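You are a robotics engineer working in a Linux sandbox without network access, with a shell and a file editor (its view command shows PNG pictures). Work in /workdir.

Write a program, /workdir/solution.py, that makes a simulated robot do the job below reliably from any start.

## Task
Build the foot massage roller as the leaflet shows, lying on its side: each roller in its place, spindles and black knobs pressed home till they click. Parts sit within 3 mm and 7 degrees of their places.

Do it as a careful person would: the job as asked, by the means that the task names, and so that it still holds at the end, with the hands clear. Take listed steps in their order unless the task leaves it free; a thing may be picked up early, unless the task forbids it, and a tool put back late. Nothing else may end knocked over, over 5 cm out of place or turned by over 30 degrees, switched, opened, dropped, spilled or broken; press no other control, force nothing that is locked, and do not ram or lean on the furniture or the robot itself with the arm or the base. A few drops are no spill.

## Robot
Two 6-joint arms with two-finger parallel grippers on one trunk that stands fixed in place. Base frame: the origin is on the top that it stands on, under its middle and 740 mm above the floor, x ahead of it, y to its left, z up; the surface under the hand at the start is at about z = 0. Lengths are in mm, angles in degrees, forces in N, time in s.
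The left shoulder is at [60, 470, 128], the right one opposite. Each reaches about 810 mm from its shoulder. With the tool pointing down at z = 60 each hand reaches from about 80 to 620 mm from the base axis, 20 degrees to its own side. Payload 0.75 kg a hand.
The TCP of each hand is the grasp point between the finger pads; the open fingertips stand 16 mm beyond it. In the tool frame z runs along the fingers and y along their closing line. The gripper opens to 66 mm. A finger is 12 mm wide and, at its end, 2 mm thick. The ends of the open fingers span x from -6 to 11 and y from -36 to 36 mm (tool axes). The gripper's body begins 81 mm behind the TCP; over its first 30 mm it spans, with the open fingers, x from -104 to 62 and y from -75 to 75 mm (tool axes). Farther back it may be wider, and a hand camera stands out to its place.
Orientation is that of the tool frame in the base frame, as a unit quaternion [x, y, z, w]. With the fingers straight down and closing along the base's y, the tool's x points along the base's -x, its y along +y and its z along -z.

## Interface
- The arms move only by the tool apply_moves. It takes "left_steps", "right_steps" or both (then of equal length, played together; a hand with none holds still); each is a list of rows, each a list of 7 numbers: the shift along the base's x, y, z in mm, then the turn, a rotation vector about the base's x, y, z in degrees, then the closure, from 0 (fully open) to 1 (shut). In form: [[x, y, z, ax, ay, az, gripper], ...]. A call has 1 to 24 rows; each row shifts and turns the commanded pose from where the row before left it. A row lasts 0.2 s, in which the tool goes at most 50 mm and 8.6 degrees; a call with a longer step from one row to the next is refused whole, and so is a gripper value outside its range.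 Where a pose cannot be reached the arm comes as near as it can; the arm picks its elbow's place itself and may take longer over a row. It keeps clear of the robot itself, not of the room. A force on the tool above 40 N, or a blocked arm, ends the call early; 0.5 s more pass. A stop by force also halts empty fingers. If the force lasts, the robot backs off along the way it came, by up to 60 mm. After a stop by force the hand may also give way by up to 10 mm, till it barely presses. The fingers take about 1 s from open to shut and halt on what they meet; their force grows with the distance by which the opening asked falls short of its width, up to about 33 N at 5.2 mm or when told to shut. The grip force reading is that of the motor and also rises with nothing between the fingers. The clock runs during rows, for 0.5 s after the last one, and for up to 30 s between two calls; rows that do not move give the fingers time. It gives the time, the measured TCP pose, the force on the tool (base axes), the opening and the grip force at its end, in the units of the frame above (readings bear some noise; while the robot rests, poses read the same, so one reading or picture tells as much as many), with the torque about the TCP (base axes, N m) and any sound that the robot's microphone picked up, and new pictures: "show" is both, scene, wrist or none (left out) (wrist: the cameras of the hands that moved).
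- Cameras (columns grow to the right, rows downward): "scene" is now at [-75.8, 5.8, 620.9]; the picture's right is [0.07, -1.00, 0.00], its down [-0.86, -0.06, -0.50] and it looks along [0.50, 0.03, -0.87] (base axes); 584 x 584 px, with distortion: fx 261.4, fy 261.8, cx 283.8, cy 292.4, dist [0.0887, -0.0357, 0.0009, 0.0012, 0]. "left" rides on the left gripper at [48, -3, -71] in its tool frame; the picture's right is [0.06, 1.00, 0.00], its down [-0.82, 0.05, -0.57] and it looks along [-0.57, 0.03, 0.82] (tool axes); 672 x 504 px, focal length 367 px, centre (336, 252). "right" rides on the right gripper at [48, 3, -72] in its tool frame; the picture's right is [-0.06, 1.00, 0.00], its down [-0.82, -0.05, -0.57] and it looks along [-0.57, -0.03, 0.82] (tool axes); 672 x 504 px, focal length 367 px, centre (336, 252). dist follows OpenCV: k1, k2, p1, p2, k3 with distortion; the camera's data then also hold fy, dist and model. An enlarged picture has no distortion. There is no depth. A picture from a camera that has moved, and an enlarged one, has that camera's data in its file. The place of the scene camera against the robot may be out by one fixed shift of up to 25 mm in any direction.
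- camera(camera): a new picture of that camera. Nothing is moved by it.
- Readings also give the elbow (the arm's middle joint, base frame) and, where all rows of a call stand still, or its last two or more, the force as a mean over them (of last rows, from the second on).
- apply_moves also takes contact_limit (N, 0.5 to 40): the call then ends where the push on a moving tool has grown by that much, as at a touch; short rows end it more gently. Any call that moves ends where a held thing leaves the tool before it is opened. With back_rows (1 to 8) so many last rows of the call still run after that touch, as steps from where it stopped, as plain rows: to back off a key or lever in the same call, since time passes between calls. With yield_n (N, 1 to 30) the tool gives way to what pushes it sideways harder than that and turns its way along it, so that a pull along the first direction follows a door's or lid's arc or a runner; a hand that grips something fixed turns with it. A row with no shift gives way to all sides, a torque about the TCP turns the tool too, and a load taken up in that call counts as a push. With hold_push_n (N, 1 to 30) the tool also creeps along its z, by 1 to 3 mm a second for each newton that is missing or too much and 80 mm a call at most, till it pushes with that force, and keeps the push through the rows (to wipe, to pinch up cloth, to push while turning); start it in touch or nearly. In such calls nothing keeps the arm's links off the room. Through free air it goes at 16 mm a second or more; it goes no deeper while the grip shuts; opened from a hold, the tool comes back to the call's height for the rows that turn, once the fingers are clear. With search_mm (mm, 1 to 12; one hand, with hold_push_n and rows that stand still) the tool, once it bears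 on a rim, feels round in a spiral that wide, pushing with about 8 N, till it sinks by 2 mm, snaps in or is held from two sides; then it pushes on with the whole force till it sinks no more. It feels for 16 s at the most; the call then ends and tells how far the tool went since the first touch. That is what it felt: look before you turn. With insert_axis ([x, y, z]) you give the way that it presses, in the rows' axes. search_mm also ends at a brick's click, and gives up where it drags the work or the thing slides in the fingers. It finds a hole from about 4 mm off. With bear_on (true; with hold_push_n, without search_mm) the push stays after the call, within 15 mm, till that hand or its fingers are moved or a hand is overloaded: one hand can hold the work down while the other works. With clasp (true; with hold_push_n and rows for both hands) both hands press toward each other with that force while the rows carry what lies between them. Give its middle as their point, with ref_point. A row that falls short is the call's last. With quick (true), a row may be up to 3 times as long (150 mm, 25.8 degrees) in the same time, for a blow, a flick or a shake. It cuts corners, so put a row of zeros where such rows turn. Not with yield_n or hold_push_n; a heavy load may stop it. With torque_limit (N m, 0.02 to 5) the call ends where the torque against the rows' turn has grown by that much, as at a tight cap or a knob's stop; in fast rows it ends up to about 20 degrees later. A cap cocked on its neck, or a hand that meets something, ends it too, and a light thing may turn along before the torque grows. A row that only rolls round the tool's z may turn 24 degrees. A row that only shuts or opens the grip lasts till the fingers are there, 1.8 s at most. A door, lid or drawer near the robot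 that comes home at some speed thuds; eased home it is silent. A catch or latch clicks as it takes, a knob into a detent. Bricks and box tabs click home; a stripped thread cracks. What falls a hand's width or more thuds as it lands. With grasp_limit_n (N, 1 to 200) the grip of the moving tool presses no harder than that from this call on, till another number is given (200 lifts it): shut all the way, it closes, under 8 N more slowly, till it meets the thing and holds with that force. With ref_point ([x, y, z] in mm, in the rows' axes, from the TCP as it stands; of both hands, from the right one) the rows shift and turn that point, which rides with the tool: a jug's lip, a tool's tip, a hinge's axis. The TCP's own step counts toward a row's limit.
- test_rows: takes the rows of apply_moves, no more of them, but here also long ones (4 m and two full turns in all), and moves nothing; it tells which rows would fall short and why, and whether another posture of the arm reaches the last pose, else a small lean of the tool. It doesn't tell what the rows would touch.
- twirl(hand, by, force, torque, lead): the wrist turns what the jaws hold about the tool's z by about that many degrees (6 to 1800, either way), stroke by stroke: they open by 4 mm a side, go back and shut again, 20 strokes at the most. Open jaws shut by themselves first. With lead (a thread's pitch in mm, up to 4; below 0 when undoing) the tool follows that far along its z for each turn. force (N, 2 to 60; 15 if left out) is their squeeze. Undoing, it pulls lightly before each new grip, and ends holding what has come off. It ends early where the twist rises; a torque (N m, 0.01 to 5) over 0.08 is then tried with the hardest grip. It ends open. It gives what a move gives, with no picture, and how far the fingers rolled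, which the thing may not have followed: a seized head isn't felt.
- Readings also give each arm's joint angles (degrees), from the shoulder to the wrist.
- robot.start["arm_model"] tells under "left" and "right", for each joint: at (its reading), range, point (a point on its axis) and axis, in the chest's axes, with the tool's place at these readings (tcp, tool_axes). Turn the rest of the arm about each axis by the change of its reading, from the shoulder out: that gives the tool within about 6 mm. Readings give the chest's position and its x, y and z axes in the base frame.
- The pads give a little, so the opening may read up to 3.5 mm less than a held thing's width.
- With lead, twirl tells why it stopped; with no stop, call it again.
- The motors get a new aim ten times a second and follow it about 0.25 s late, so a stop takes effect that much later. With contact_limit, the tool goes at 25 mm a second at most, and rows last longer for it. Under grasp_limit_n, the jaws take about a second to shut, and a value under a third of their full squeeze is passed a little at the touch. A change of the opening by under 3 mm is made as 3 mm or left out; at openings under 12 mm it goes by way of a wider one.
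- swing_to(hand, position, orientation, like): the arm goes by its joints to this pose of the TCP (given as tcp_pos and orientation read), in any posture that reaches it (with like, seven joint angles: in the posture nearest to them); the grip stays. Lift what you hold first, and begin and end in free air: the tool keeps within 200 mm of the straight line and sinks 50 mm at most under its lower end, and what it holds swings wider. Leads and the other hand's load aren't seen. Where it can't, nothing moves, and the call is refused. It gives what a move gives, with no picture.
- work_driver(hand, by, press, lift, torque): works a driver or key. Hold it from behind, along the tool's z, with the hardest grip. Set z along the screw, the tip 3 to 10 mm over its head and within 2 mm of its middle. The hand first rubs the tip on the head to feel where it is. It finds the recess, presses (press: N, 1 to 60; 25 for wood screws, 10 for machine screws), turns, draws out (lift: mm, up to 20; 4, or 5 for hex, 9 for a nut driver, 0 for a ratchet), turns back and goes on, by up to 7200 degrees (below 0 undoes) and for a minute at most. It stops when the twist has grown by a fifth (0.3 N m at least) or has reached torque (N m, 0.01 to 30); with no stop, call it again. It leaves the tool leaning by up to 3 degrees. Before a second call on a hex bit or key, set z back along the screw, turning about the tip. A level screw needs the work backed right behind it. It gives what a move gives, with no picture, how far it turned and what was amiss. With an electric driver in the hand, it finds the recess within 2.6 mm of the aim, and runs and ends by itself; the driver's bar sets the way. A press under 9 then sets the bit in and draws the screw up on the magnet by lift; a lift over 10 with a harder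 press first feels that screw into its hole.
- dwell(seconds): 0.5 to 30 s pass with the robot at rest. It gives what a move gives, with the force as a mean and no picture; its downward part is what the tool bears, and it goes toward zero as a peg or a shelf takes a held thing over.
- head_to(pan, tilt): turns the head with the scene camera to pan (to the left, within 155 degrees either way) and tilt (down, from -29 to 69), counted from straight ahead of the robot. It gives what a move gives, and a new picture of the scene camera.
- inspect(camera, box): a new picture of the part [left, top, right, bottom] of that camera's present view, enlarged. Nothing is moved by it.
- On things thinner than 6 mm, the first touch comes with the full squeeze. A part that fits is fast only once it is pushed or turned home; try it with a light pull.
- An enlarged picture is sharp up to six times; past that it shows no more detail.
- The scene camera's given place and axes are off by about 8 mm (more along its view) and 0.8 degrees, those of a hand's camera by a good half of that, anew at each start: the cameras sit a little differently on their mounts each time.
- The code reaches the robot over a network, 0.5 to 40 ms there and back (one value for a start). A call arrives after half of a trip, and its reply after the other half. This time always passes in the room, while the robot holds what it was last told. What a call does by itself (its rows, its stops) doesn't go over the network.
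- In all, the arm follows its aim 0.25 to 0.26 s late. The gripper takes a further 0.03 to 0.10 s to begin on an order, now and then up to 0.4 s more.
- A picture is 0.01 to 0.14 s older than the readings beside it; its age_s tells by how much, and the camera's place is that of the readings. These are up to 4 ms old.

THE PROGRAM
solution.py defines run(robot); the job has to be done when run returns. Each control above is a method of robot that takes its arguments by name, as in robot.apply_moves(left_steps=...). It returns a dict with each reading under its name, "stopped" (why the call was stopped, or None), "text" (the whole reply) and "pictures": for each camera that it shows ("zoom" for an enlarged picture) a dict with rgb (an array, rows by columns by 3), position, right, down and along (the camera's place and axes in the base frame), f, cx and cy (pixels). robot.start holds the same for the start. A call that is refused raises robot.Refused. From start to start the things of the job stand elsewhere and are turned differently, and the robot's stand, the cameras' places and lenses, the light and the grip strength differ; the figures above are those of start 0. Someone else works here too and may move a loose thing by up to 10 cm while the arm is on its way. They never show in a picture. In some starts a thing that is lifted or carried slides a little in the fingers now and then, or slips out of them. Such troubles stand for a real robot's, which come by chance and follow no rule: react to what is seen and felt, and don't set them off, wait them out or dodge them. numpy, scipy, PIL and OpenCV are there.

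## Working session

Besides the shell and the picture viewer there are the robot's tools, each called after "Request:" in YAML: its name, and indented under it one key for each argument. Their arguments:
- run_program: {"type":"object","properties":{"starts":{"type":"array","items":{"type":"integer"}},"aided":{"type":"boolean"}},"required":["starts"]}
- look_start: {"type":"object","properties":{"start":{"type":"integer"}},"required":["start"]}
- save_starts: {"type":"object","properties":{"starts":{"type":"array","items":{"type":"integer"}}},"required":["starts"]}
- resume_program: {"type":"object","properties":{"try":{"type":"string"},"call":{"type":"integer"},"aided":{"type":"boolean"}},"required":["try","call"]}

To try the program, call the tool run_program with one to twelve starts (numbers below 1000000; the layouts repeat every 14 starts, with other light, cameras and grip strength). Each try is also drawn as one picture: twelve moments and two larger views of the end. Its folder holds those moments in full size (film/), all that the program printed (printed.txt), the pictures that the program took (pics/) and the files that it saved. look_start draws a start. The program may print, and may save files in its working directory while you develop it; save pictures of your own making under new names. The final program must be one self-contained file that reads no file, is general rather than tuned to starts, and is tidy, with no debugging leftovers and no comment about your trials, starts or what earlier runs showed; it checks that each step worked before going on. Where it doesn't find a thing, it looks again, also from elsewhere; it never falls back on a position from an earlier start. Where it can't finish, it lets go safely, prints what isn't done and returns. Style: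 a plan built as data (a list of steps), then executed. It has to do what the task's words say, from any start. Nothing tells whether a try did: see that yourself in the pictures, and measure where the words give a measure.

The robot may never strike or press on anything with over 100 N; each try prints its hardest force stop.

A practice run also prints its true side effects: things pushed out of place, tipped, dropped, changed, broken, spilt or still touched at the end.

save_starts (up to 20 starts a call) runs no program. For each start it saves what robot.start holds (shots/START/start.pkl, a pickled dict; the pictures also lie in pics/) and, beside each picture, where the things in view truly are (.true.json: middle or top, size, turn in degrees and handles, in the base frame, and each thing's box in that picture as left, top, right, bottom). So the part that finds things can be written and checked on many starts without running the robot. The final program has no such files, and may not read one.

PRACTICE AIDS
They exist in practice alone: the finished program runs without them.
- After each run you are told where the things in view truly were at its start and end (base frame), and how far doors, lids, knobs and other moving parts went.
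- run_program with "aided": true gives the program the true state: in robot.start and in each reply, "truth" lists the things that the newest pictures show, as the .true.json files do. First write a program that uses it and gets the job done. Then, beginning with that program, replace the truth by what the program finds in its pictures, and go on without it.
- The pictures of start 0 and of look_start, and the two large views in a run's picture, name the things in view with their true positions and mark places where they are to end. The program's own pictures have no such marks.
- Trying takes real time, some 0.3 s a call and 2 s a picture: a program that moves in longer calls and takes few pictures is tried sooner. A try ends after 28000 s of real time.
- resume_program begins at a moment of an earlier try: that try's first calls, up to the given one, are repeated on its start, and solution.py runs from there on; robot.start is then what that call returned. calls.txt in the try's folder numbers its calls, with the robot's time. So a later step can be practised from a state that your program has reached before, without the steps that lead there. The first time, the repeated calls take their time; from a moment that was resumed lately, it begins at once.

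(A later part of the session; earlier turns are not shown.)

Request:
run_program:
  starts: [109,112,113,100,120,121,122,123,124,125]

```text
start 109: the program ran to its end; ended at 1493 s after 955 calls; force stops 0; side effects: none; picture: runs/051_start109/film.png
truly, at the start (base frame, mm): dark cheek middle [186.0, -20.0, 8.0], turned -103.0 degrees; pale cheek middle [90.0, -25.0, 7.0], turned -90.0 degrees; ball roller middle [201.0, 245.0, 18.0], turned -75.0 degrees; ribbed roller middle [90.0, 162.0, 18.0], turned -95.0 degrees; ball roller middle [31.0, 291.0, 18.0], turned -117.0 degrees; ribbed roller middle [288.0, -88.0, 18.0], turned -91.0 degrees; studded roller middle [122.0, 242.0, 18.0], turned -125.0 degrees; ribbed roller middle [211.0, 142.0, 18.0], turned -81.0 degrees; spool roller middle [17.0, -95.0, 27.0], turned -84.0 degrees; spool roller middle [18.0, -313.0, 27.0], turned -81.0 degrees; studded roller middle [-7.0, -198.0, 18.0], turned -115.0 degrees; ball roller middle [243.0, -259.0, 18.0], turned -63.0 degrees; studded roller middle [122.0, -301.0, 18.0], turned -74.0 degrees; wooden spindle middle [298.0, 210.0, 78.0], turned -73.0 degrees; end knob middle [386.0, -147.0, 10.0], turned -90.0 degrees; wooden spindle middle [310.0, 168.0, 78.0], turned -73.0 degrees
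truly, at the end (base frame, mm): dark cheek middle [181.0, -14.0, 8.0], turned -99.0 degrees; pale cheek middle [180.0, -13.0, 131.0], turned -99.0 degrees; ball roller middle [197.0, 60.0, 34.0], turned -28.0 degrees; ribbed roller middle [193.0, 9.0, 106.0], turned -32.0 degrees; ball roller middle [196.0, 60.0, 106.0], turned -22.0 degrees; ribbed roller middle [197.0, 59.0, 70.0], turned -124.0 degrees; studded roller middle [194.0, 9.0, 70.0], turned -87.0 degrees; ribbed roller middle [194.0, 10.0, 34.0], turned -42.0 degrees; spool roller middle [185.0, -40.0, 43.0], turned -105.0 degrees; spool roller middle [186.0, -40.0, 97.0], turned -124.0 degrees; studded roller middle [173.0, -89.0, 106.0], turned -173.0 degrees; ball roller middle [172.0, -88.0, 70.0], turned -73.0 degrees; studded roller middle [172.0, -88.0, 34.0], turned -126.0 degrees; end knob middle [196.0, 59.0, 148.0], turned -82.0 degrees; end knob middle [172.0, -89.0, 148.0], turned -52.0 degrees; end knob middle [193.0, 9.0, 148.0], turned -29.0 degrees
laying out the parts: the pale cheek slipped out of the fingers
laying out the parts: the pale cheek slipped out of the fingers
laying out the parts: no way is found to move the pale cheek
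The foot massage roller is built.

start 112: the program ran to its end; ended at 1555 s after 1003 calls; force stops 0; side effects: none; picture: runs/051_start112/film.png
truly, at the start (base frame, mm): dark cheek middle [242.0, 9.0, 8.0], turned -96.0 degrees; pale cheek middle [130.0, 3.0, 7.0], turned -86.0 degrees; ball roller middle [153.0, 160.0, 18.0], turned -69.0 degrees; ribbed roller middle [81.0, 200.0, 18.0], turned -96.0 degrees; ball roller middle [183.0, 381.0, 18.0], turned -92.0 degrees; ribbed roller middle [235.0, -130.0, 18.0], turned -108.0 degrees; studded roller middle [55.0, 262.0, 18.0], turned -114.0 degrees; ribbed roller middle [248.0, 189.0, 18.0], turned -68.0 degrees; spool roller middle [99.0, -160.0, 27.0], turned -112.0 degrees; spool roller middle [127.0, -300.0, 27.0], turned -117.0 degrees; studded roller middle [-15.0, -129.0, 18.0], turned -88.0 degrees; ball roller middle [251.0, -198.0, 18.0], turned -98.0 degrees; studded roller middle [183.0, -234.0, 18.0], turned -85.0 degrees; wooden spindle middle [349.0, 325.0, 78.0], turned -94.0 degrees; end knob middle [352.0, -104.0, 10.0], turned -111.0 degrees; wooden spindle middle [346.0, 281.0, 78.0], turned -94.0 degrees
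truly, at the end (base frame, mm): dark cheek middle [241.0, 4.0, 8.0], turned -94.0 degrees; pale cheek middle [240.0, 4.0, 131.0], turned -94.0 degrees; ball roller middle [250.0, 79.0, 34.0], turned -55.0 degrees; ribbed roller middle [250.0, 78.0, 70.0], turned -18.0 degrees; ribbed roller middle [252.0, 28.0, 106.0], turned -162.0 degrees; studded roller middle [251.0, 29.0, 70.0], turned -44.0 degrees; ribbed roller middle [251.0, 28.0, 34.0], turned -134.0 degrees; spool roller middle [248.0, -22.0, 97.0], turned -174.0 degrees; spool roller middle [247.0, -21.0, 43.0], turned -90.0 degrees; studded roller middle [239.0, -71.0, 106.0], turned -111.0 degrees; ball roller middle [239.0, -70.0, 70.0], turned -79.0 degrees; studded roller middle [239.0, -70.0, 34.0], turned -45.0 degrees; end knob middle [251.0, 28.0, 148.0], turned -148.0 degrees; end knob middle [249.0, 79.0, 148.0], turned -93.0 degrees; end knob middle [239.0, -71.0, 148.0], turned -104.0 degrees; end knob middle [247.0, -21.0, 148.0], turned -81.0 degrees
laying out the parts: the pale cheek slipped out of the fingers
the pale cheek: the pale cheek slipped out of the fingers
the pale cheek: no way is found to move the pale cheek
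the pale cheek: no way is found to move the pale cheek
The foot massage roller is built.

start 113: the program ran to its end; ended at 1565 s after 1020 calls; force stops 0; side effects: none; picture: runs/051_start113/film.png
truly, at the start (base frame, mm): dark cheek middle [234.0, -5.0, 8.0], turned -96.0 degrees; pale cheek middle [97.0, 17.0, 7.0], turned -93.0 degrees; ball roller middle [110.0, 186.0, 18.0], turned -108.0 degrees; ribbed roller middle [207.0, 135.0, 18.0], turned -69.0 degrees; ball roller middle [122.0, 342.0, 18.0], turned -106.0 degrees; ribbed roller middle [232.0, -158.0, 18.0], turned -125.0 degrees; studded roller middle [132.0, 274.0, 18.0], turned -88.0 degrees; ribbed roller middle [209.0, 206.0, 18.0], turned -101.0 degrees; spool roller middle [96.0, -163.0, 27.0], turned -81.0 degrees; spool roller middle [17.0, -277.0, 27.0], turned -117.0 degrees; studded roller middle [10.0, -111.0, 18.0], turned -114.0 degrees; ball roller middle [190.0, -235.0, 18.0], turned -101.0 degrees; studded roller middle [181.0, -322.0, 18.0], turned -88.0 degrees; wooden spindle middle [298.0, 300.0, 78.0], turned -80.0 degrees; end knob middle [368.0, -60.0, 10.0], turned -115.0 degrees; wooden spindle middle [306.0, 257.0, 78.0], turned -80.0 degrees
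truly, at the end (base frame, mm): dark cheek middle [232.0, -3.0, 8.0], turned -95.0 degrees; pale cheek middle [231.0, -3.0, 131.0], turned -95.0 degrees; ball roller middle [242.0, 71.0, 34.0], turned -82.0 degrees; ribbed roller middle [242.0, 72.0, 70.0], turned 1.0 degrees; ball roller middle [242.0, 72.0, 106.0], turned -26.0 degrees; ribbed roller middle [242.0, 22.0, 106.0], turned -173.0 degrees; studded roller middle [242.0, 21.0, 70.0], turned -151.0 degrees; ribbed roller middle [243.0, 22.0, 34.0], turned -138.0 degrees; spool roller middle [238.0, -29.0, 43.0], turned -156.0 degrees; spool roller middle [238.0, -28.0, 97.0], turned 145.0 degrees; studded roller middle [229.0, -78.0, 106.0], turned -131.0 degrees; ball roller middle [229.0, -78.0, 70.0], turned -84.0 degrees; studded roller middle [230.0, -77.0, 34.0], turned -123.0 degrees; wooden spindle middle [229.0, -78.0, 76.0], turned -85.0 degrees; end knob middle [241.0, 72.0, 148.0], turned -141.0 degrees; wooden spindle middle [238.0, -28.0, 76.0], turned -64.0 degrees
laying out the parts: the pale cheek slipped out of the fingers
laying out the parts: no way is found to move the pale cheek
laying out the parts: the pale cheek slipped out of the fingers
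the studded roller of layer 3 on spindle 4: the studded roller does not lie as it was seen
The foot massage roller is built.

start 100: the program ran to its end; ended at 987 s after 491 calls; force stops 0; side effects: none; picture: runs/051_start100/film.png
truly, at the start (base frame, mm): dark cheek middle [198.0, 13.0, 8.0], turned -83.0 degrees; pale cheek middle [107.0, 42.0, 7.0], turned -86.0 degrees; ball roller middle [279.0, 299.0, 18.0], turned -83.0 degrees; ribbed roller middle [113.0, 208.0, 18.0], turned -92.0 degrees; ball roller middle [22.0, 303.0, 18.0], turned -117.0 degrees; ribbed roller middle [221.0, -154.0, 18.0], turned -80.0 degrees; studded roller middle [170.0, 279.0, 18.0], turned -100.0 degrees; ribbed roller middle [212.0, 157.0, 18.0], turned -67.0 degrees; spool roller middle [156.0, -137.0, 27.0], turned -83.0 degrees; spool roller middle [130.0, -323.0, 27.0], turned -114.0 degrees; studded roller middle [73.0, -242.0, 18.0], turned -89.0 degrees; ball roller middle [239.0, -224.0, 18.0], turned -72.0 degrees; studded roller middle [227.0, -342.0, 18.0], turned -82.0 degrees; wooden spindle middle [361.0, 348.0, 78.0], turned -92.0 degrees; end knob middle [339.0, -48.0, 10.0], turned -86.0 degrees; wooden spindle middle [360.0, 304.0, 78.0], turned -92.0 degrees
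truly, at the end (base frame, mm): dark cheek middle [197.0, 12.0, 8.0], turned -83.0 degrees; pale cheek middle [260.0, 91.0, 28.0], turned -60.0 degrees; ball roller middle [279.0, 299.0, 18.0], turned -83.0 degrees; ribbed roller middle [88.0, 191.0, 18.0], turned -124.0 degrees; ball roller middle [22.0, 303.0, 18.0], turned -117.0 degrees; ribbed roller middle [221.0, -154.0, 18.0], turned -80.0 degrees; studded roller middle [170.0, 279.0, 18.0], turned -100.0 degrees; ribbed roller middle [228.0, 173.0, 18.0], turned -86.0 degrees; spool roller middle [156.0, -137.0, 27.0], turned -83.0 degrees; spool roller middle [130.0, -323.0, 27.0], turned -114.0 degrees; studded roller middle [73.0, -242.0, 18.0], turned -89.0 degrees; ball roller middle [239.0, -224.0, 18.0], turned -72.0 degrees; studded roller middle [227.0, -342.0, 18.0], turned -82.0 degrees; wooden spindle middle [209.0, -62.0, 76.0], turned -123.0 degrees; end knob middle [339.0, -48.0, 10.0], turned -86.0 degrees; wooden spindle middle [209.0, -12.0, 76.0], turned -124.0 degrees
laying out the parts: the pale cheek slipped out of the fingers
laying out the parts: no way is found to move the pale cheek
laying out the parts: no way is found to move the pale cheek
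laying out the parts: no way is found to move the pale cheek
laying out the parts: no way is found to move the pale cheek
laying out the parts: no way is found to move the pale cheek
laying out the parts: no way is found to move the pale cheek
pressing home spindle 1: the spindle is not in its place
pressing home spindle 1: no click was heard
pressing home spindle 1: the spindle does not lie as it was seen
spindle 1: no way is found to move the spindle
spindle 1: no way is found to move the spindle
spindle 1: the pale cheek slipped out of the fingers
spindle 1: no spindle is to be seen
spindle 1: no spindle is to be seen
spindle 1: no spindle is to be seen
spindle 1: no spindle is to be seen
spindle 1: no spindle is to be seen
spindle 1: the spindle does not lie as it was seen
halted

start 120: the program ran to its end; ended at 1637 s after 1041 calls; force stops 0; side effects: none; picture: runs/051_start120/film.png
truly, at the start (base frame, mm): dark cheek middle [268.0, 9.0, 8.0], turned -85.0 degrees; pale cheek middle [120.0, 44.0, 7.0], turned -84.0 degrees; ball roller middle [190.0, 253.0, 18.0], turned -98.0 degrees; ribbed roller middle [125.0, 189.0, 18.0], turned -97.0 degrees; ball roller middle [124.0, 348.0, 18.0], turned -73.0 degrees; ribbed roller middle [205.0, -148.0, 18.0], turned -113.0 degrees; studded roller middle [85.0, 280.0, 18.0], turned -81.0 degrees; ribbed roller middle [194.0, 188.0, 18.0], turned -105.0 degrees; spool roller middle [96.0, -119.0, 27.0], turned -69.0 degrees; spool roller middle [121.0, -337.0, 27.0], turned -59.0 degrees; studded roller middle [26.0, -198.0, 18.0], turned -101.0 degrees; ball roller middle [184.0, -235.0, 18.0], turned -86.0 degrees; studded roller middle [215.0, -317.0, 18.0], turned -66.0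 degrees; wooden spindle middle [342.0, 302.0, 78.0], turned -117.0 degrees; end knob middle [202.0, -48.0, 10.0], turned -67.0 degrees; wooden spindle middle [322.0, 263.0, 78.0], turned -117.0 degrees
truly, at the end (base frame, mm): dark cheek middle [266.0, -3.0, 8.0], turned -85.0 degrees; pale cheek middle [266.0, -4.0, 131.0], turned -85.0 degrees; ball roller middle [264.0, 72.0, 34.0], turned -130.0 degrees; ribbed roller middle [264.0, 72.0, 70.0], turned -48.0 degrees; ball roller middle [263.0, 72.0, 106.0], turned 2.0 degrees; ribbed roller middle [273.0, 23.0, 106.0], turned 178.0 degrees; studded roller middle [273.0, 23.0, 70.0], turned 11.0 degrees; ribbed roller middle [273.0, 23.0, 34.0], turned -170.0 degrees; spool roller middle [276.0, -27.0, 43.0], turned -135.0 degrees; spool roller middle [277.0, -27.0, 97.0], turned -160.0 degrees; studded roller middle [276.0, -78.0, 106.0], turned -162.0 degrees; ball roller middle [277.0, -77.0, 70.0], turned -61.0 degrees; studded roller middle [276.0, -78.0, 34.0], turned 5.0 degrees; wooden spindle middle [276.0, -77.0, 76.0], turned -101.0 degrees; end knob middle [273.0, 23.0, 148.0], turned -133.0 degrees; end knob middle [264.0, 72.0, 148.0], turned -131.0 degrees
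the pale cheek: the pale cheek slipped out of the fingers
the pale cheek: the pale cheek slipped out of the fingers
knob 4: no way is found to move the knob
knob 4: no way is found to move the knob
knob 4: no way is found to move the knob
knob 4: no way is found to move the knob
knob 4: no way is found to move the knob
knob 4: no way is found to move the knob
knob 4: no way is found to move the knob
knob 4: no way is found to move the knob
knob 4: no way is found to move the knob
halted

start 121: the program ran to its end; ended at 963 s after 538 calls; force stops 0; side effects: none; picture: runs/051_start121/film.png
truly, at the start (base frame, mm): dark cheek middle [228.0, 16.0, 8.0], turned -85.0 degrees; pale cheek middle [102.0, -19.0, 7.0], turned -93.0 degrees; ball roller middle [225.0, 256.0, 18.0], turned -118.0 degrees; ribbed roller middle [131.0, 204.0, 18.0], turned -86.0 degrees; ball roller middle [35.0, 324.0, 18.0], turned -81.0 degrees; ribbed roller middle [250.0, -160.0, 18.0], turned -98.0 degrees; studded roller middle [23.0, 197.0, 18.0], turned -105.0 degrees; ribbed roller middle [99.0, 125.0, 18.0], turned -125.0 degrees; spool roller middle [72.0, -163.0, 27.0], turned -76.0 degrees; spool roller middle [52.0, -271.0, 27.0], turned -124.0 degrees; studded roller middle [134.0, -194.0, 18.0], turned -114.0 degrees; ball roller middle [249.0, -231.0, 18.0], turned -86.0 degrees; studded roller middle [148.0, -336.0, 18.0], turned -114.0 degrees; wooden spindle middle [329.0, 299.0, 78.0], turned -94.0 degrees; end knob middle [333.0, -34.0, 10.0], turned -80.0 degrees; wooden spindle middle [326.0, 255.0, 78.0], turned -94.0 degrees
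truly, at the end (base frame, mm): dark cheek middle [227.0, 18.0, 8.0], turned -85.0 degrees; pale cheek middle [231.0, 378.0, 7.0], turned -133.0 degrees; ball roller middle [223.0, 93.0, 34.0], turned -149.0 degrees; ribbed roller middle [131.0, 204.0, 18.0], turned -86.0 degrees; ball roller middle [35.0, 324.0, 18.0], turned -81.0 degrees; ribbed roller middle [250.0, -160.0, 18.0], turned -98.0 degrees; studded roller middle [23.0, 197.0, 18.0], turned -105.0 degrees; ribbed roller middle [233.0, 43.0, 34.0], turned -118.0 degrees; spool roller middle [72.0, -163.0, 27.0], turned -76.0 degrees; spool roller middle [52.0, -271.0, 27.0], turned -124.0 degrees; studded roller middle [134.0, -194.0, 18.0], turned -114.0 degrees; ball roller middle [249.0, -231.0, 18.0], turned -86.0 degrees; studded roller middle [148.0, -336.0, 18.0], turned -114.0 degrees; wooden spindle middle [237.0, -57.0, 76.0], turned -99.0 degrees; end knob middle [333.0, -34.0, 10.0], turned -80.0 degrees; wooden spindle middle [237.0, -6.0, 76.0], turned -85.0 degrees
laying out the parts: the pale cheek slipped out of the fingers
laying out the parts: the pale cheek slipped out of the fingers
the spool roller of layer 1 on spindle 3: the spool roller does not lie as it was seen
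the spool roller of layer 1 on spindle 3: the spool roller does not lie as it was seen
the spool roller of layer 1 on spindle 3: the spool roller does not lie as it was seen
the spool roller of layer 1 on spindle 3: the spool roller does not lie as it was seen
the spool roller of layer 1 on spindle 3: the spool roller does not lie as it was seen
the spool roller of layer 1 on spindle 3: the spool roller does not lie as it was seen
the spool roller of layer 1 on spindle 3: the spool roller does not lie as it was seen
the spool roller of layer 1 on spindle 3: the spool roller does not lie as it was seen
the spool roller of layer 1 on spindle 3: the spool roller does not lie as it was seen
halted

start 122: the program ran to its end; ended at 1596 s after 1061 calls; force stops 0; side effects: none; picture: runs/051_start122/film.png
truly, at the start (base frame, mm): dark cheek middle [214.0, 143.0, 8.0], turned -122.0 degrees; pale cheek middle [89.0, 149.0, 7.0], turned -88.0 degrees; ball roller middle [199.0, 381.0, 18.0], turned -72.0 degrees; ribbed roller middle [131.0, 289.0, 18.0], turned -90.0 degrees; ball roller middle [227.0, 466.0, 18.0], turned -76.0 degrees; ribbed roller middle [191.0, -43.0, 18.0], turned -69.0 degrees; studded roller middle [64.0, 301.0, 18.0], turned -66.0 degrees; ribbed roller middle [216.0, 291.0, 18.0], turned -67.0 degrees; spool roller middle [97.0, -11.0, 27.0], turned -96.0 degrees; spool roller middle [90.0, -225.0, 27.0], turned -55.0 degrees; studded roller middle [24.0, -102.0, 18.0], turned -112.0 degrees; ball roller middle [219.0, -119.0, 18.0], turned -71.0 degrees; studded roller middle [107.0, -92.0, 18.0], turned -125.0 degrees; wooden spindle middle [360.0, 455.0, 78.0], turned -90.0 degrees; end knob middle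 [345.0, 71.0, 10.0], turned -109.0 degrees; wooden spindle middle [361.0, 411.0, 78.0], turned -90.0 degrees
truly, at the end (base frame, mm): dark cheek middle [210.0, 148.0, 8.0], turned -122.0 degrees; pale cheek middle [209.0, 149.0, 131.0], turned -122.0 degrees; ball roller middle [252.0, 211.0, 106.0], turned 90.0 degrees; ball roller middle [252.0, 211.0, 34.0], turned 144.0 degrees; ribbed roller middle [252.0, 210.0, 70.0], turned -35.0 degrees; studded roller middle [230.0, 165.0, 70.0], turned 45.0 degrees; ribbed roller middle [230.0, 165.0, 34.0], turned -138.0 degrees; spool roller middle [204.0, 123.0, 97.0], turned -24.0 degrees; spool roller middle [204.0, 122.0, 43.0], turned -78.0 degrees; ball roller middle [173.0, 82.0, 70.0], turned -102.0 degrees; studded roller middle [173.0, 82.0, 34.0], turned -164.0 degrees; end knob middle [252.0, 210.0, 148.0], turned -116.0 degrees; end knob middle [230.0, 165.0, 148.0], turned -135.0 degrees; end knob middle [173.0, 83.0, 148.0], turned -87.0 degrees; end knob middle [204.0, 123.0, 148.0], turned -133.0 degrees; spindle rack middle [358.0, 389.0, 20.0], turned -89.0 degrees
the ball roller of layer 1 on spindle 1: the ball roller does not lie as it was seen
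the ball roller of layer 1 on spindle 1: the ball roller does not lie as it was seen
the ball roller of layer 1 on spindle 1: the ball roller does not lie as it was seen
the ball roller of layer 1 on spindle 1: the ball roller does not lie as it was seen
the studded roller of layer 3 on spindle 4: the studded roller does not lie as it was seen
the pale cheek: the pale cheek slipped out of the fingers
the pale cheek: no way is found to move the pale cheek
the pale cheek: the right arm was stopped: stopped in row 13 (right hand): the force on the tool changed by as much as was asked; the commanded pose now lies on the row's line, as far along as the tool got
The foot massage roller is built.

start 123: the program ran to its end; ended at 1776 s after 1140 calls; force stops 0; side effects: none; picture: runs/051_start123/film.png
truly, at the start (base frame, mm): dark cheek middle [186.0, -20.0, 8.0], turned -103.0 degrees; pale cheek middle [90.0, -25.0, 7.0], turned -90.0 degrees; ball roller middle [201.0, 245.0, 18.0], turned -75.0 degrees; ribbed roller middle [90.0, 162.0, 18.0], turned -95.0 degrees; ball roller middle [31.0, 291.0, 18.0], turned -117.0 degrees; ribbed roller middle [288.0, -88.0, 18.0], turned -91.0 degrees; studded roller middle [122.0, 242.0, 18.0], turned -125.0 degrees; ribbed roller middle [212.0, 142.0, 18.0], turned -81.0 degrees; spool roller middle [17.0, -95.0, 27.0], turned -84.0 degrees; spool roller middle [18.0, -313.0, 27.0], turned -81.0 degrees; studded roller middle [-7.0, -198.0, 18.0], turned -115.0 degrees; ball roller middle [243.0, -259.0, 18.0], turned -63.0 degrees; studded roller middle [122.0, -301.0, 18.0], turned -74.0 degrees; wooden spindle middle [298.0, 210.0, 78.0], turned -73.0 degrees; end knob middle [386.0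, -148.0, 10.0], turned -90.0 degrees; wooden spindle middle [310.0, 168.0, 78.0], turned -73.0 degrees
truly, at the end (base frame, mm): dark cheek middle [180.0, -18.0, 8.0], turned -101.0 degrees; pale cheek middle [180.0, -17.0, 131.0], turned -101.0 degrees; ball roller middle [199.0, 55.0, 34.0], turned -81.0 degrees; ribbed roller middle [193.0, 5.0, 34.0], turned 0.0 degrees; ribbed roller middle [194.0, 6.0, 106.0], turned 11.0 degrees; studded roller middle [193.0, 5.0, 70.0], turned 135.0 degrees; ribbed roller middle [199.0, 55.0, 70.0], turned -93.0 degrees; spool roller middle [183.0, -44.0, 43.0], turned -99.0 degrees; spool roller middle [184.0, -44.0, 97.0], turned -124.0 degrees; studded roller middle [168.0, -93.0, 106.0], turned -174.0 degrees; ball roller middle [168.0, -92.0, 70.0], turned -80.0 degrees; studded roller middle [169.0, -93.0, 34.0], turned -142.0 degrees; end knob middle [199.0, 55.0, 148.0], turned -80.0 degrees; end knob middle [169.0, -92.0, 148.0], turned -56.0 degrees; end knob middle [194.0, 5.0, 148.0], turned -27.0 degrees; end knob middle [184.0, -44.0, 148.0], turned -63.0 degrees
laying out the parts: the pale cheek slipped out of the fingers
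laying out the parts: the pale cheek slipped out of the fingers
The foot massage roller is built.

start 124: the program ran to its end; ended at 1646 s after 1066 calls; force stops 0; side effects: none; picture: runs/051_start124/film.png
truly, at the start (base frame, mm): dark cheek middle [234.0, -39.0, 8.0], turned -105.0 degrees; pale cheek middle [116.0, -11.0, 7.0], turned -76.0 degrees; ball roller middle [230.0, 110.0, 18.0], turned -76.0 degrees; ribbed roller middle [99.0, 166.0, 18.0], turned -109.0 degrees; ball roller middle [48.0, 230.0, 18.0], turned -84.0 degrees; ribbed roller middle [339.0, -67.0, 18.0], turned -54.0 degrees; studded roller middle [135.0, 257.0, 18.0], turned -54.0 degrees; ribbed roller middle [320.0, 126.0, 18.0], turned -92.0 degrees; spool roller middle [24.0, -126.0, 27.0], turned -87.0 degrees; spool roller middle [4.0, -244.0, 27.0], turned -90.0 degrees; studded roller middle [139.0, -158.0, 18.0], turned -94.0 degrees; ball roller middle [225.0, -213.0, 18.0], turned -104.0 degrees; studded roller middle [83.0, -269.0, 18.0], turned -124.0 degrees; wooden spindle middle [307.0, 323.0, 78.0], turned -70.0 degrees; end knob middle [172.0, -223.0, 10.0], turned -67.0 degrees; wooden spindle middle [322.0, 282.0, 78.0], turned -70.0 degrees
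truly, at the end (base frame, mm): dark cheek middle [230.0, -44.0, 8.0], turned -105.0 degrees; pale cheek middle [229.0, -44.0, 131.0], turned -105.0 degrees; ball roller middle [253.0, 28.0, 34.0], turned -65.0 degrees; ribbed roller middle [245.0, -23.0, 106.0], turned -42.0 degrees; ball roller middle [252.0, 27.0, 106.0], turned -26.0 degrees; ribbed roller middle [244.0, -22.0, 34.0], turned 14.0 degrees; studded roller middle [245.0, -22.0, 70.0], turned 19.0 degrees; ribbed roller middle [253.0, 27.0, 70.0], turned -65.0 degrees; spool roller middle [232.0, -70.0, 97.0], turned 127.0 degrees; spool roller middle [232.0, -70.0, 43.0], turned -123.0 degrees; studded roller middle [214.0, -118.0, 34.0], turned 117.0 degrees; ball roller middle [214.0, -117.0, 70.0], turned -93.0 degrees; studded roller middle [214.0, -118.0, 106.0], turned 155.0 degrees; end knob middle [214.0, -117.0, 148.0], turned -88.0 degrees; end knob middle [244.0, -22.0, 148.0], turned -122.0 degrees; end knob middle [252.0, 28.0, 148.0], turned -14.0 degrees
laying out the parts: the pale cheek slipped out of the fingers
laying out the parts: the pale cheek slipped out of the fingers
laying out the parts: the pale cheek slipped out of the fingers
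the spool roller of layer 1 on spindle 3: the spool roller does not lie as it was seen
the pale cheek: the pale cheek slipped out of the fingers
The foot massage roller is built.

start 125: the program ran to its end; ended at 744 s after 425 calls; force stops 0; side effects: none; picture: runs/051_start125/film.png
truly, at the start (base frame, mm): dark cheek middle [146.0, -2.0, 8.0], turned 88.0 degrees; pale cheek middle [253.0, -5.0, 7.0], turned 107.0 degrees; ball roller middle [127.0, -222.0, 18.0], turned 109.0 degrees; ribbed roller middle [236.0, -148.0, 18.0], turned 56.0 degrees; ball roller middle [252.0, -278.0, 18.0], turned 90.0 degrees; ribbed roller middle [193.0, 182.0, 18.0], turned 120.0 degrees; studded roller middle [306.0, -218.0, 18.0], turned 98.0 degrees; ribbed roller middle [77.0, -55.0, 18.0], turned 94.0 degrees; spool roller middle [358.0, 80.0, 27.0], turned 95.0 degrees; spool roller middle [245.0, 332.0, 27.0], turned 123.0 degrees; studded roller middle [98.0, 272.0, 18.0], turned 80.0 degrees; ball roller middle [126.0, 153.0, 18.0], turned 125.0 degrees; studded roller middle [236.0, 254.0, 18.0], turned 121.0 degrees; wooden spindle middle [40.0, -256.0, 78.0], turned 90.0 degrees; end knob middle [75.0, 80.0, 10.0], turned 63.0 degrees; wooden spindle middle [40.0, -212.0, 78.0], turned 90.0 degrees
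truly, at the end (base frame, mm): dark cheek middle [208.0, 7.0, 8.0], turned 76.0 degrees; pale cheek middle [267.0, -83.0, 30.0], turned 86.0 degrees; ball roller middle [127.0, -222.0, 18.0], turned 109.0 degrees; ribbed roller middle [236.0, -148.0, 18.0], turned 56.0 degrees; ball roller middle [252.0, -278.0, 18.0], turned 90.0 degrees; ribbed roller middle [193.0, 182.0, 18.0], turned 120.0 degrees; studded roller middle [306.0, -218.0, 18.0], turned 98.0 degrees; ribbed roller middle [247.0, 150.0, 18.0], turned 28.0 degrees; spool roller middle [358.0, 80.0, 27.0], turned 95.0 degrees; spool roller middle [245.0, 332.0, 27.0], turned 123.0 degrees; studded roller middle [98.0, 272.0, 18.0], turned 80.0 degrees; ball roller middle [126.0, 153.0, 18.0], turned 125.0 degrees; studded roller middle [236.0, 254.0, 18.0], turned 121.0 degrees; wooden spindle middle [223.0, 81.0, 76.0], turned 55.0 degrees; end knob middle [75.0, 80.0, 10.0], turned 63.0 degrees; wooden spindle middle [206.0, 34.0, 76.0], turned 52.0 degrees
laying out the parts: the pale cheek slipped out of the fingers
spindle 1: the spindle does not lie as it was seen
spindle 1: the spindle does not lie as it was seen
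spindle 1: no way is found to move the spindle
spindle 1: no way is found to move the spindle
spindle 1: no way is found to move the spindle
spindle 1: no way is found to move the spindle
spindle 1: no way is found to move the spindle
spindle 1: no way is found to move the spindle
spindle 1: no way is found to move the spindle
halted
```

```bash
cd /workdir/dev; wc -l src/*.py; grep -v "settled\|dip \|wiggle" /workdir/runs/051_start121/trace.txt | cut -c1-220 | tail -70
```

```text
   111 src/00_head.py
   205 src/10_shapes.py
   272 src/20_views.py
   264 src/30_arm.py
   239 src/40_survey.py
   137 src/50_routes.py
   112 src/60_calibration.py
   266 src/70_planning.py
   276 src/80_handling.py
   375 src/90_job.py
  2257 total
 409   740    lowered miss[-0.3  0.6 -0.6 -0.1 -0.1  0.2] F3.3 J[-66.7  16.8  96.2   2.3  68.3   9.5]
 417   751     measure_piece ball roller e0.81 c0.89 s1.00 d[0.2 0.3 0.1][-0.   0.2 -0. ]
 417   751   survey 17 missing {} lying [] cheek [231.6  16.2   0.2] pieces 5
 417   751 STEP the ribbed roller of layer 1 on spindle 2 (cpu 165 mem 230)
 417   751   move ribbed roller [164.  145.3  18. ] left tilt10 J[-69.8   5.5 125.7  -5.2  42.1  38.3] -> dark cheek [234.5  41.5  16.2]
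 421   759     spot ribbed roller e0.78 c0.93 s1.00 d[-0.3 -0.1  0.3][ 0.3 -0.1  0. ]
 423   762     spot ribbed roller e0.76 c0.96 s1.00 d[ 0.3 -0.2  0.1][ 0.2 -0.   0. ]
 427   767    took gap 30.4
 431   773     measure_load ribbed roller e0.87 c0.98 s0.68 d[0.  1.8 0.7][ 0.6  0.3 -0. ]
 431   773     measure_host dark cheek e0.89 c0.83 s0.74 d[-0.4  0.6  0.6][-0.1  0.1 -0. ]
 435   778    enter True miss[ 0.2 -0.5  4.2 -0.2 -0.5  2.1] F3.5
 436   778     measure_load ribbed roller e0.85 c0.95 s0.70 d[-0.  0.  0.][-0.   0.2 -0. ]
 440   784    lowered miss[ 1.1  0.3  0.6 -0.2 -0.2  0.3] F2.1 J[-66.6  19.2  91.7  -2.9  61.3  32.5]
 449   795     measure_piece ribbed roller e0.68 c0.89 s1.00 d[-0. -0.  0.][-0.   0.1  0. ]
 449   795   survey 16 missing {} lying [] cheek [230.2  16.5   0.2] pieces 6
 449   795 STEP the spool roller of layer 1 on spindle 3 (cpu 169 mem 230)
 449   795   move spool roller [  48.9 -271.1   27. ] right tilt20 J[  75.3  -12.5  145.8   21.2   53.  -117.3] -> dark cheek [237.3  -8.   16.2]
 454   807     spot spool roller e0.91 c0.00 s1.00 d[-0.3  0.3  0.5][0.1 0.2 0. ]
 454   807   SETBACK the spool roller does not lie as it was seen
 460   816     measure_piece ribbed roller e0.67 c0.90 s1.00 d[ 0. -0.  0.][-0.  0.  0.]
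 460   816   survey 16 missing {} lying [] cheek [230.2  16.5   0.2] pieces 6
 460   816 STEP the spool roller of layer 1 on spindle 3 (cpu 171 mem 230)
 460   816   move spool roller [  48.9 -271.1   27. ] right tilt20 J[  74.7  -14.5  147.7   22.8   50.6 -110.4] -> dark cheek [237.3  -8.   16.2]
 465   827     spot spool roller e0.93 c0.00 s1.00 d[ 0.  -0.1  0.3][0.  0.2 0. ]
 465   827   SETBACK the spool roller does not lie as it was seen
 471   835     measure_piece ribbed roller e0.67 c0.90 s1.00 d[ 0. -0.  0.][-0.   0.1  0. ]
 471   835   survey 16 missing {} lying [] cheek [230.2  16.5   0.2] pieces 6
 471   835 STEP the spool roller of layer 1 on spindle 3 (cpu 173 mem 230)
 471   835   move spool roller [  48.9 -271.1   27. ] right tilt20 J[  75.3  -12.4  145.7   21.1   53.1 -117.6] -> dark cheek [237.3  -8.1  16.2]
 475   845     spot spool roller e0.92 c0.00 s1.00 d[-0.5  0.2  0.5][0.  0.3 0. ]
 475   845   SETBACK the spool roller does not lie as it was seen
 480   853     measure_piece ribbed roller e0.67 c0.90 s1.00 d[ 0. -0.  0.][-0.   0.1  0. ]
 480   853   survey 16 missing {} lying [] cheek [230.2  16.5   0.3] pieces 6
 480   853 STEP the spool roller of layer 1 on spindle 3 (cpu 175 mem 230)
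 480   853   move spool roller [  69.9 -163.3   27. ] right tilt30 J[  70.2    3.4  131.4   37.3   49.7 -111.5] -> dark cheek [237.2  -8.1  16.2]
 484   863     spot spool roller e0.94 c0.02 s1.00 d[-0.3  0.2  0.2][0.  0.4 0. ]
 484   863   SETBACK the spool roller does not lie as it was seen
 489   870     measure_piece ribbed roller e0.67 c0.91 s1.00 d[ 0. -0.  0.][-0.  0.  0.]
 489   870   survey 16 missing {} lying [] cheek [230.2  16.5   0.3] pieces 6
 489   870 STEP the spool roller of layer 1 on spindle 3 (cpu 177 mem 230)
 489   870   move spool roller [  48.9 -271.1   27. ] right tilt20 J[  74.7  -14.5  147.7   22.8   50.5 -110.3] -> dark cheek [237.2  -8.1  16.3]
 493   880     spot spool roller e0.91 c0.01 s1.00 d[-0.1  0.2  0.4][0.1 0.3 0. ]
 493   880   SETBACK the spool roller does not lie as it was seen
 498   887     measure_piece ribbed roller e0.67 c0.90 s1.00 d[ 0. -0.  0.][-0.  0.  0.]
 498   887   survey 16 missing {} lying [] cheek [230.2  16.4   0.3] pieces 6
 498   887 STEP the spool roller of layer 1 on spindle 3 (cpu 179 mem 230)
 498   887   move spool roller [  48.9 -271.1   27. ] right tilt20 J[  74.7  -14.3  147.5   22.6   50.8 -111.1] -> dark cheek [237.2  -8.1  16.3]
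 503   898     spot spool roller e0.94 c0.00 s1.00 d[-0.2  0.2  0.4][0.  0.3 0. ]
 503   898   SETBACK the spool roller does not lie as it was seen
 509   907     measure_piece ribbed roller e0.66 c0.90 s1.00 d[ 0. -0.  0.][-0.   0.1 -0. ]
 509   907   survey 16 missing {} lying [] cheek [230.2  16.5   0.3] pieces 6
 509   907 STEP the spool roller of layer 1 on spindle 3 (cpu 181 mem 230)
 509   907   move spool roller [  48.9 -271.1   27. ] right tilt20 J[  75.2  -12.6  145.9   21.3   52.8 -116.8] -> dark cheek [237.2  -8.1  16.3]
 514   918     spot spool roller e0.93 c0.01 s1.00 d[-0.2  0.   0.4][0.  0.3 0. ]
 514   918   SETBACK the spool roller does not lie as it was seen
 520   926     measure_piece ribbed roller e0.66 c0.91 s1.00 d[ 0. -0.  0.][-0.  0.  0.]
 520   926   survey 16 missing {} lying [] cheek [230.2  16.4   0.3] pieces 6
 520   926 STEP the spool roller of layer 1 on spindle 3 (cpu 183 mem 230)
 520   926   move spool roller [  69.9 -163.3   27. ] right tilt30 J[  70.2    3.4  131.4   37.3   49.8 -111.6] -> dark cheek [237.2  -8.1  16.3]
 524   936     spot spool roller e0.93 c0.01 s1.00 d[-0.3  0.6  0.3][0.1 0.3 0. ]
 524   936   SETBACK the spool roller does not lie as it was seen
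 529   944     measure_piece ribbed roller e0.68 c0.90 s1.00 d[ 0. -0.  0.][-0.  0.  0.]
 529   944   survey 16 missing {} lying [] cheek [230.2  16.4   0.3] pieces 6
 529   944 STEP the spool roller of layer 1 on spindle 3 (cpu 185 mem 230)
 529   944   move spool roller [  48.9 -271.1   27. ] right tilt20 J[  75.3  -12.5  145.8   21.2   53.  -117.2] -> dark cheek [237.2  -8.1  16.3]
 533   954     spot spool roller e0.92 c0.00 s1.00 d[-0.3  0.2  0.4][0.1 0.3 0. ]
 533   954   SETBACK the spool roller does not lie as it was seen
 538   962     measure_piece ribbed roller e0.67 c0.90 s1.00 d[0.1 0.  0. ][-0.  0.  0.]
 538   962   survey 16 missing {} lying [] cheek [230.1  16.4   0.4] pieces 6
 538   962 STEP the spool roller of layer 1 on spindle 3 (cpu 187 mem 230)
```

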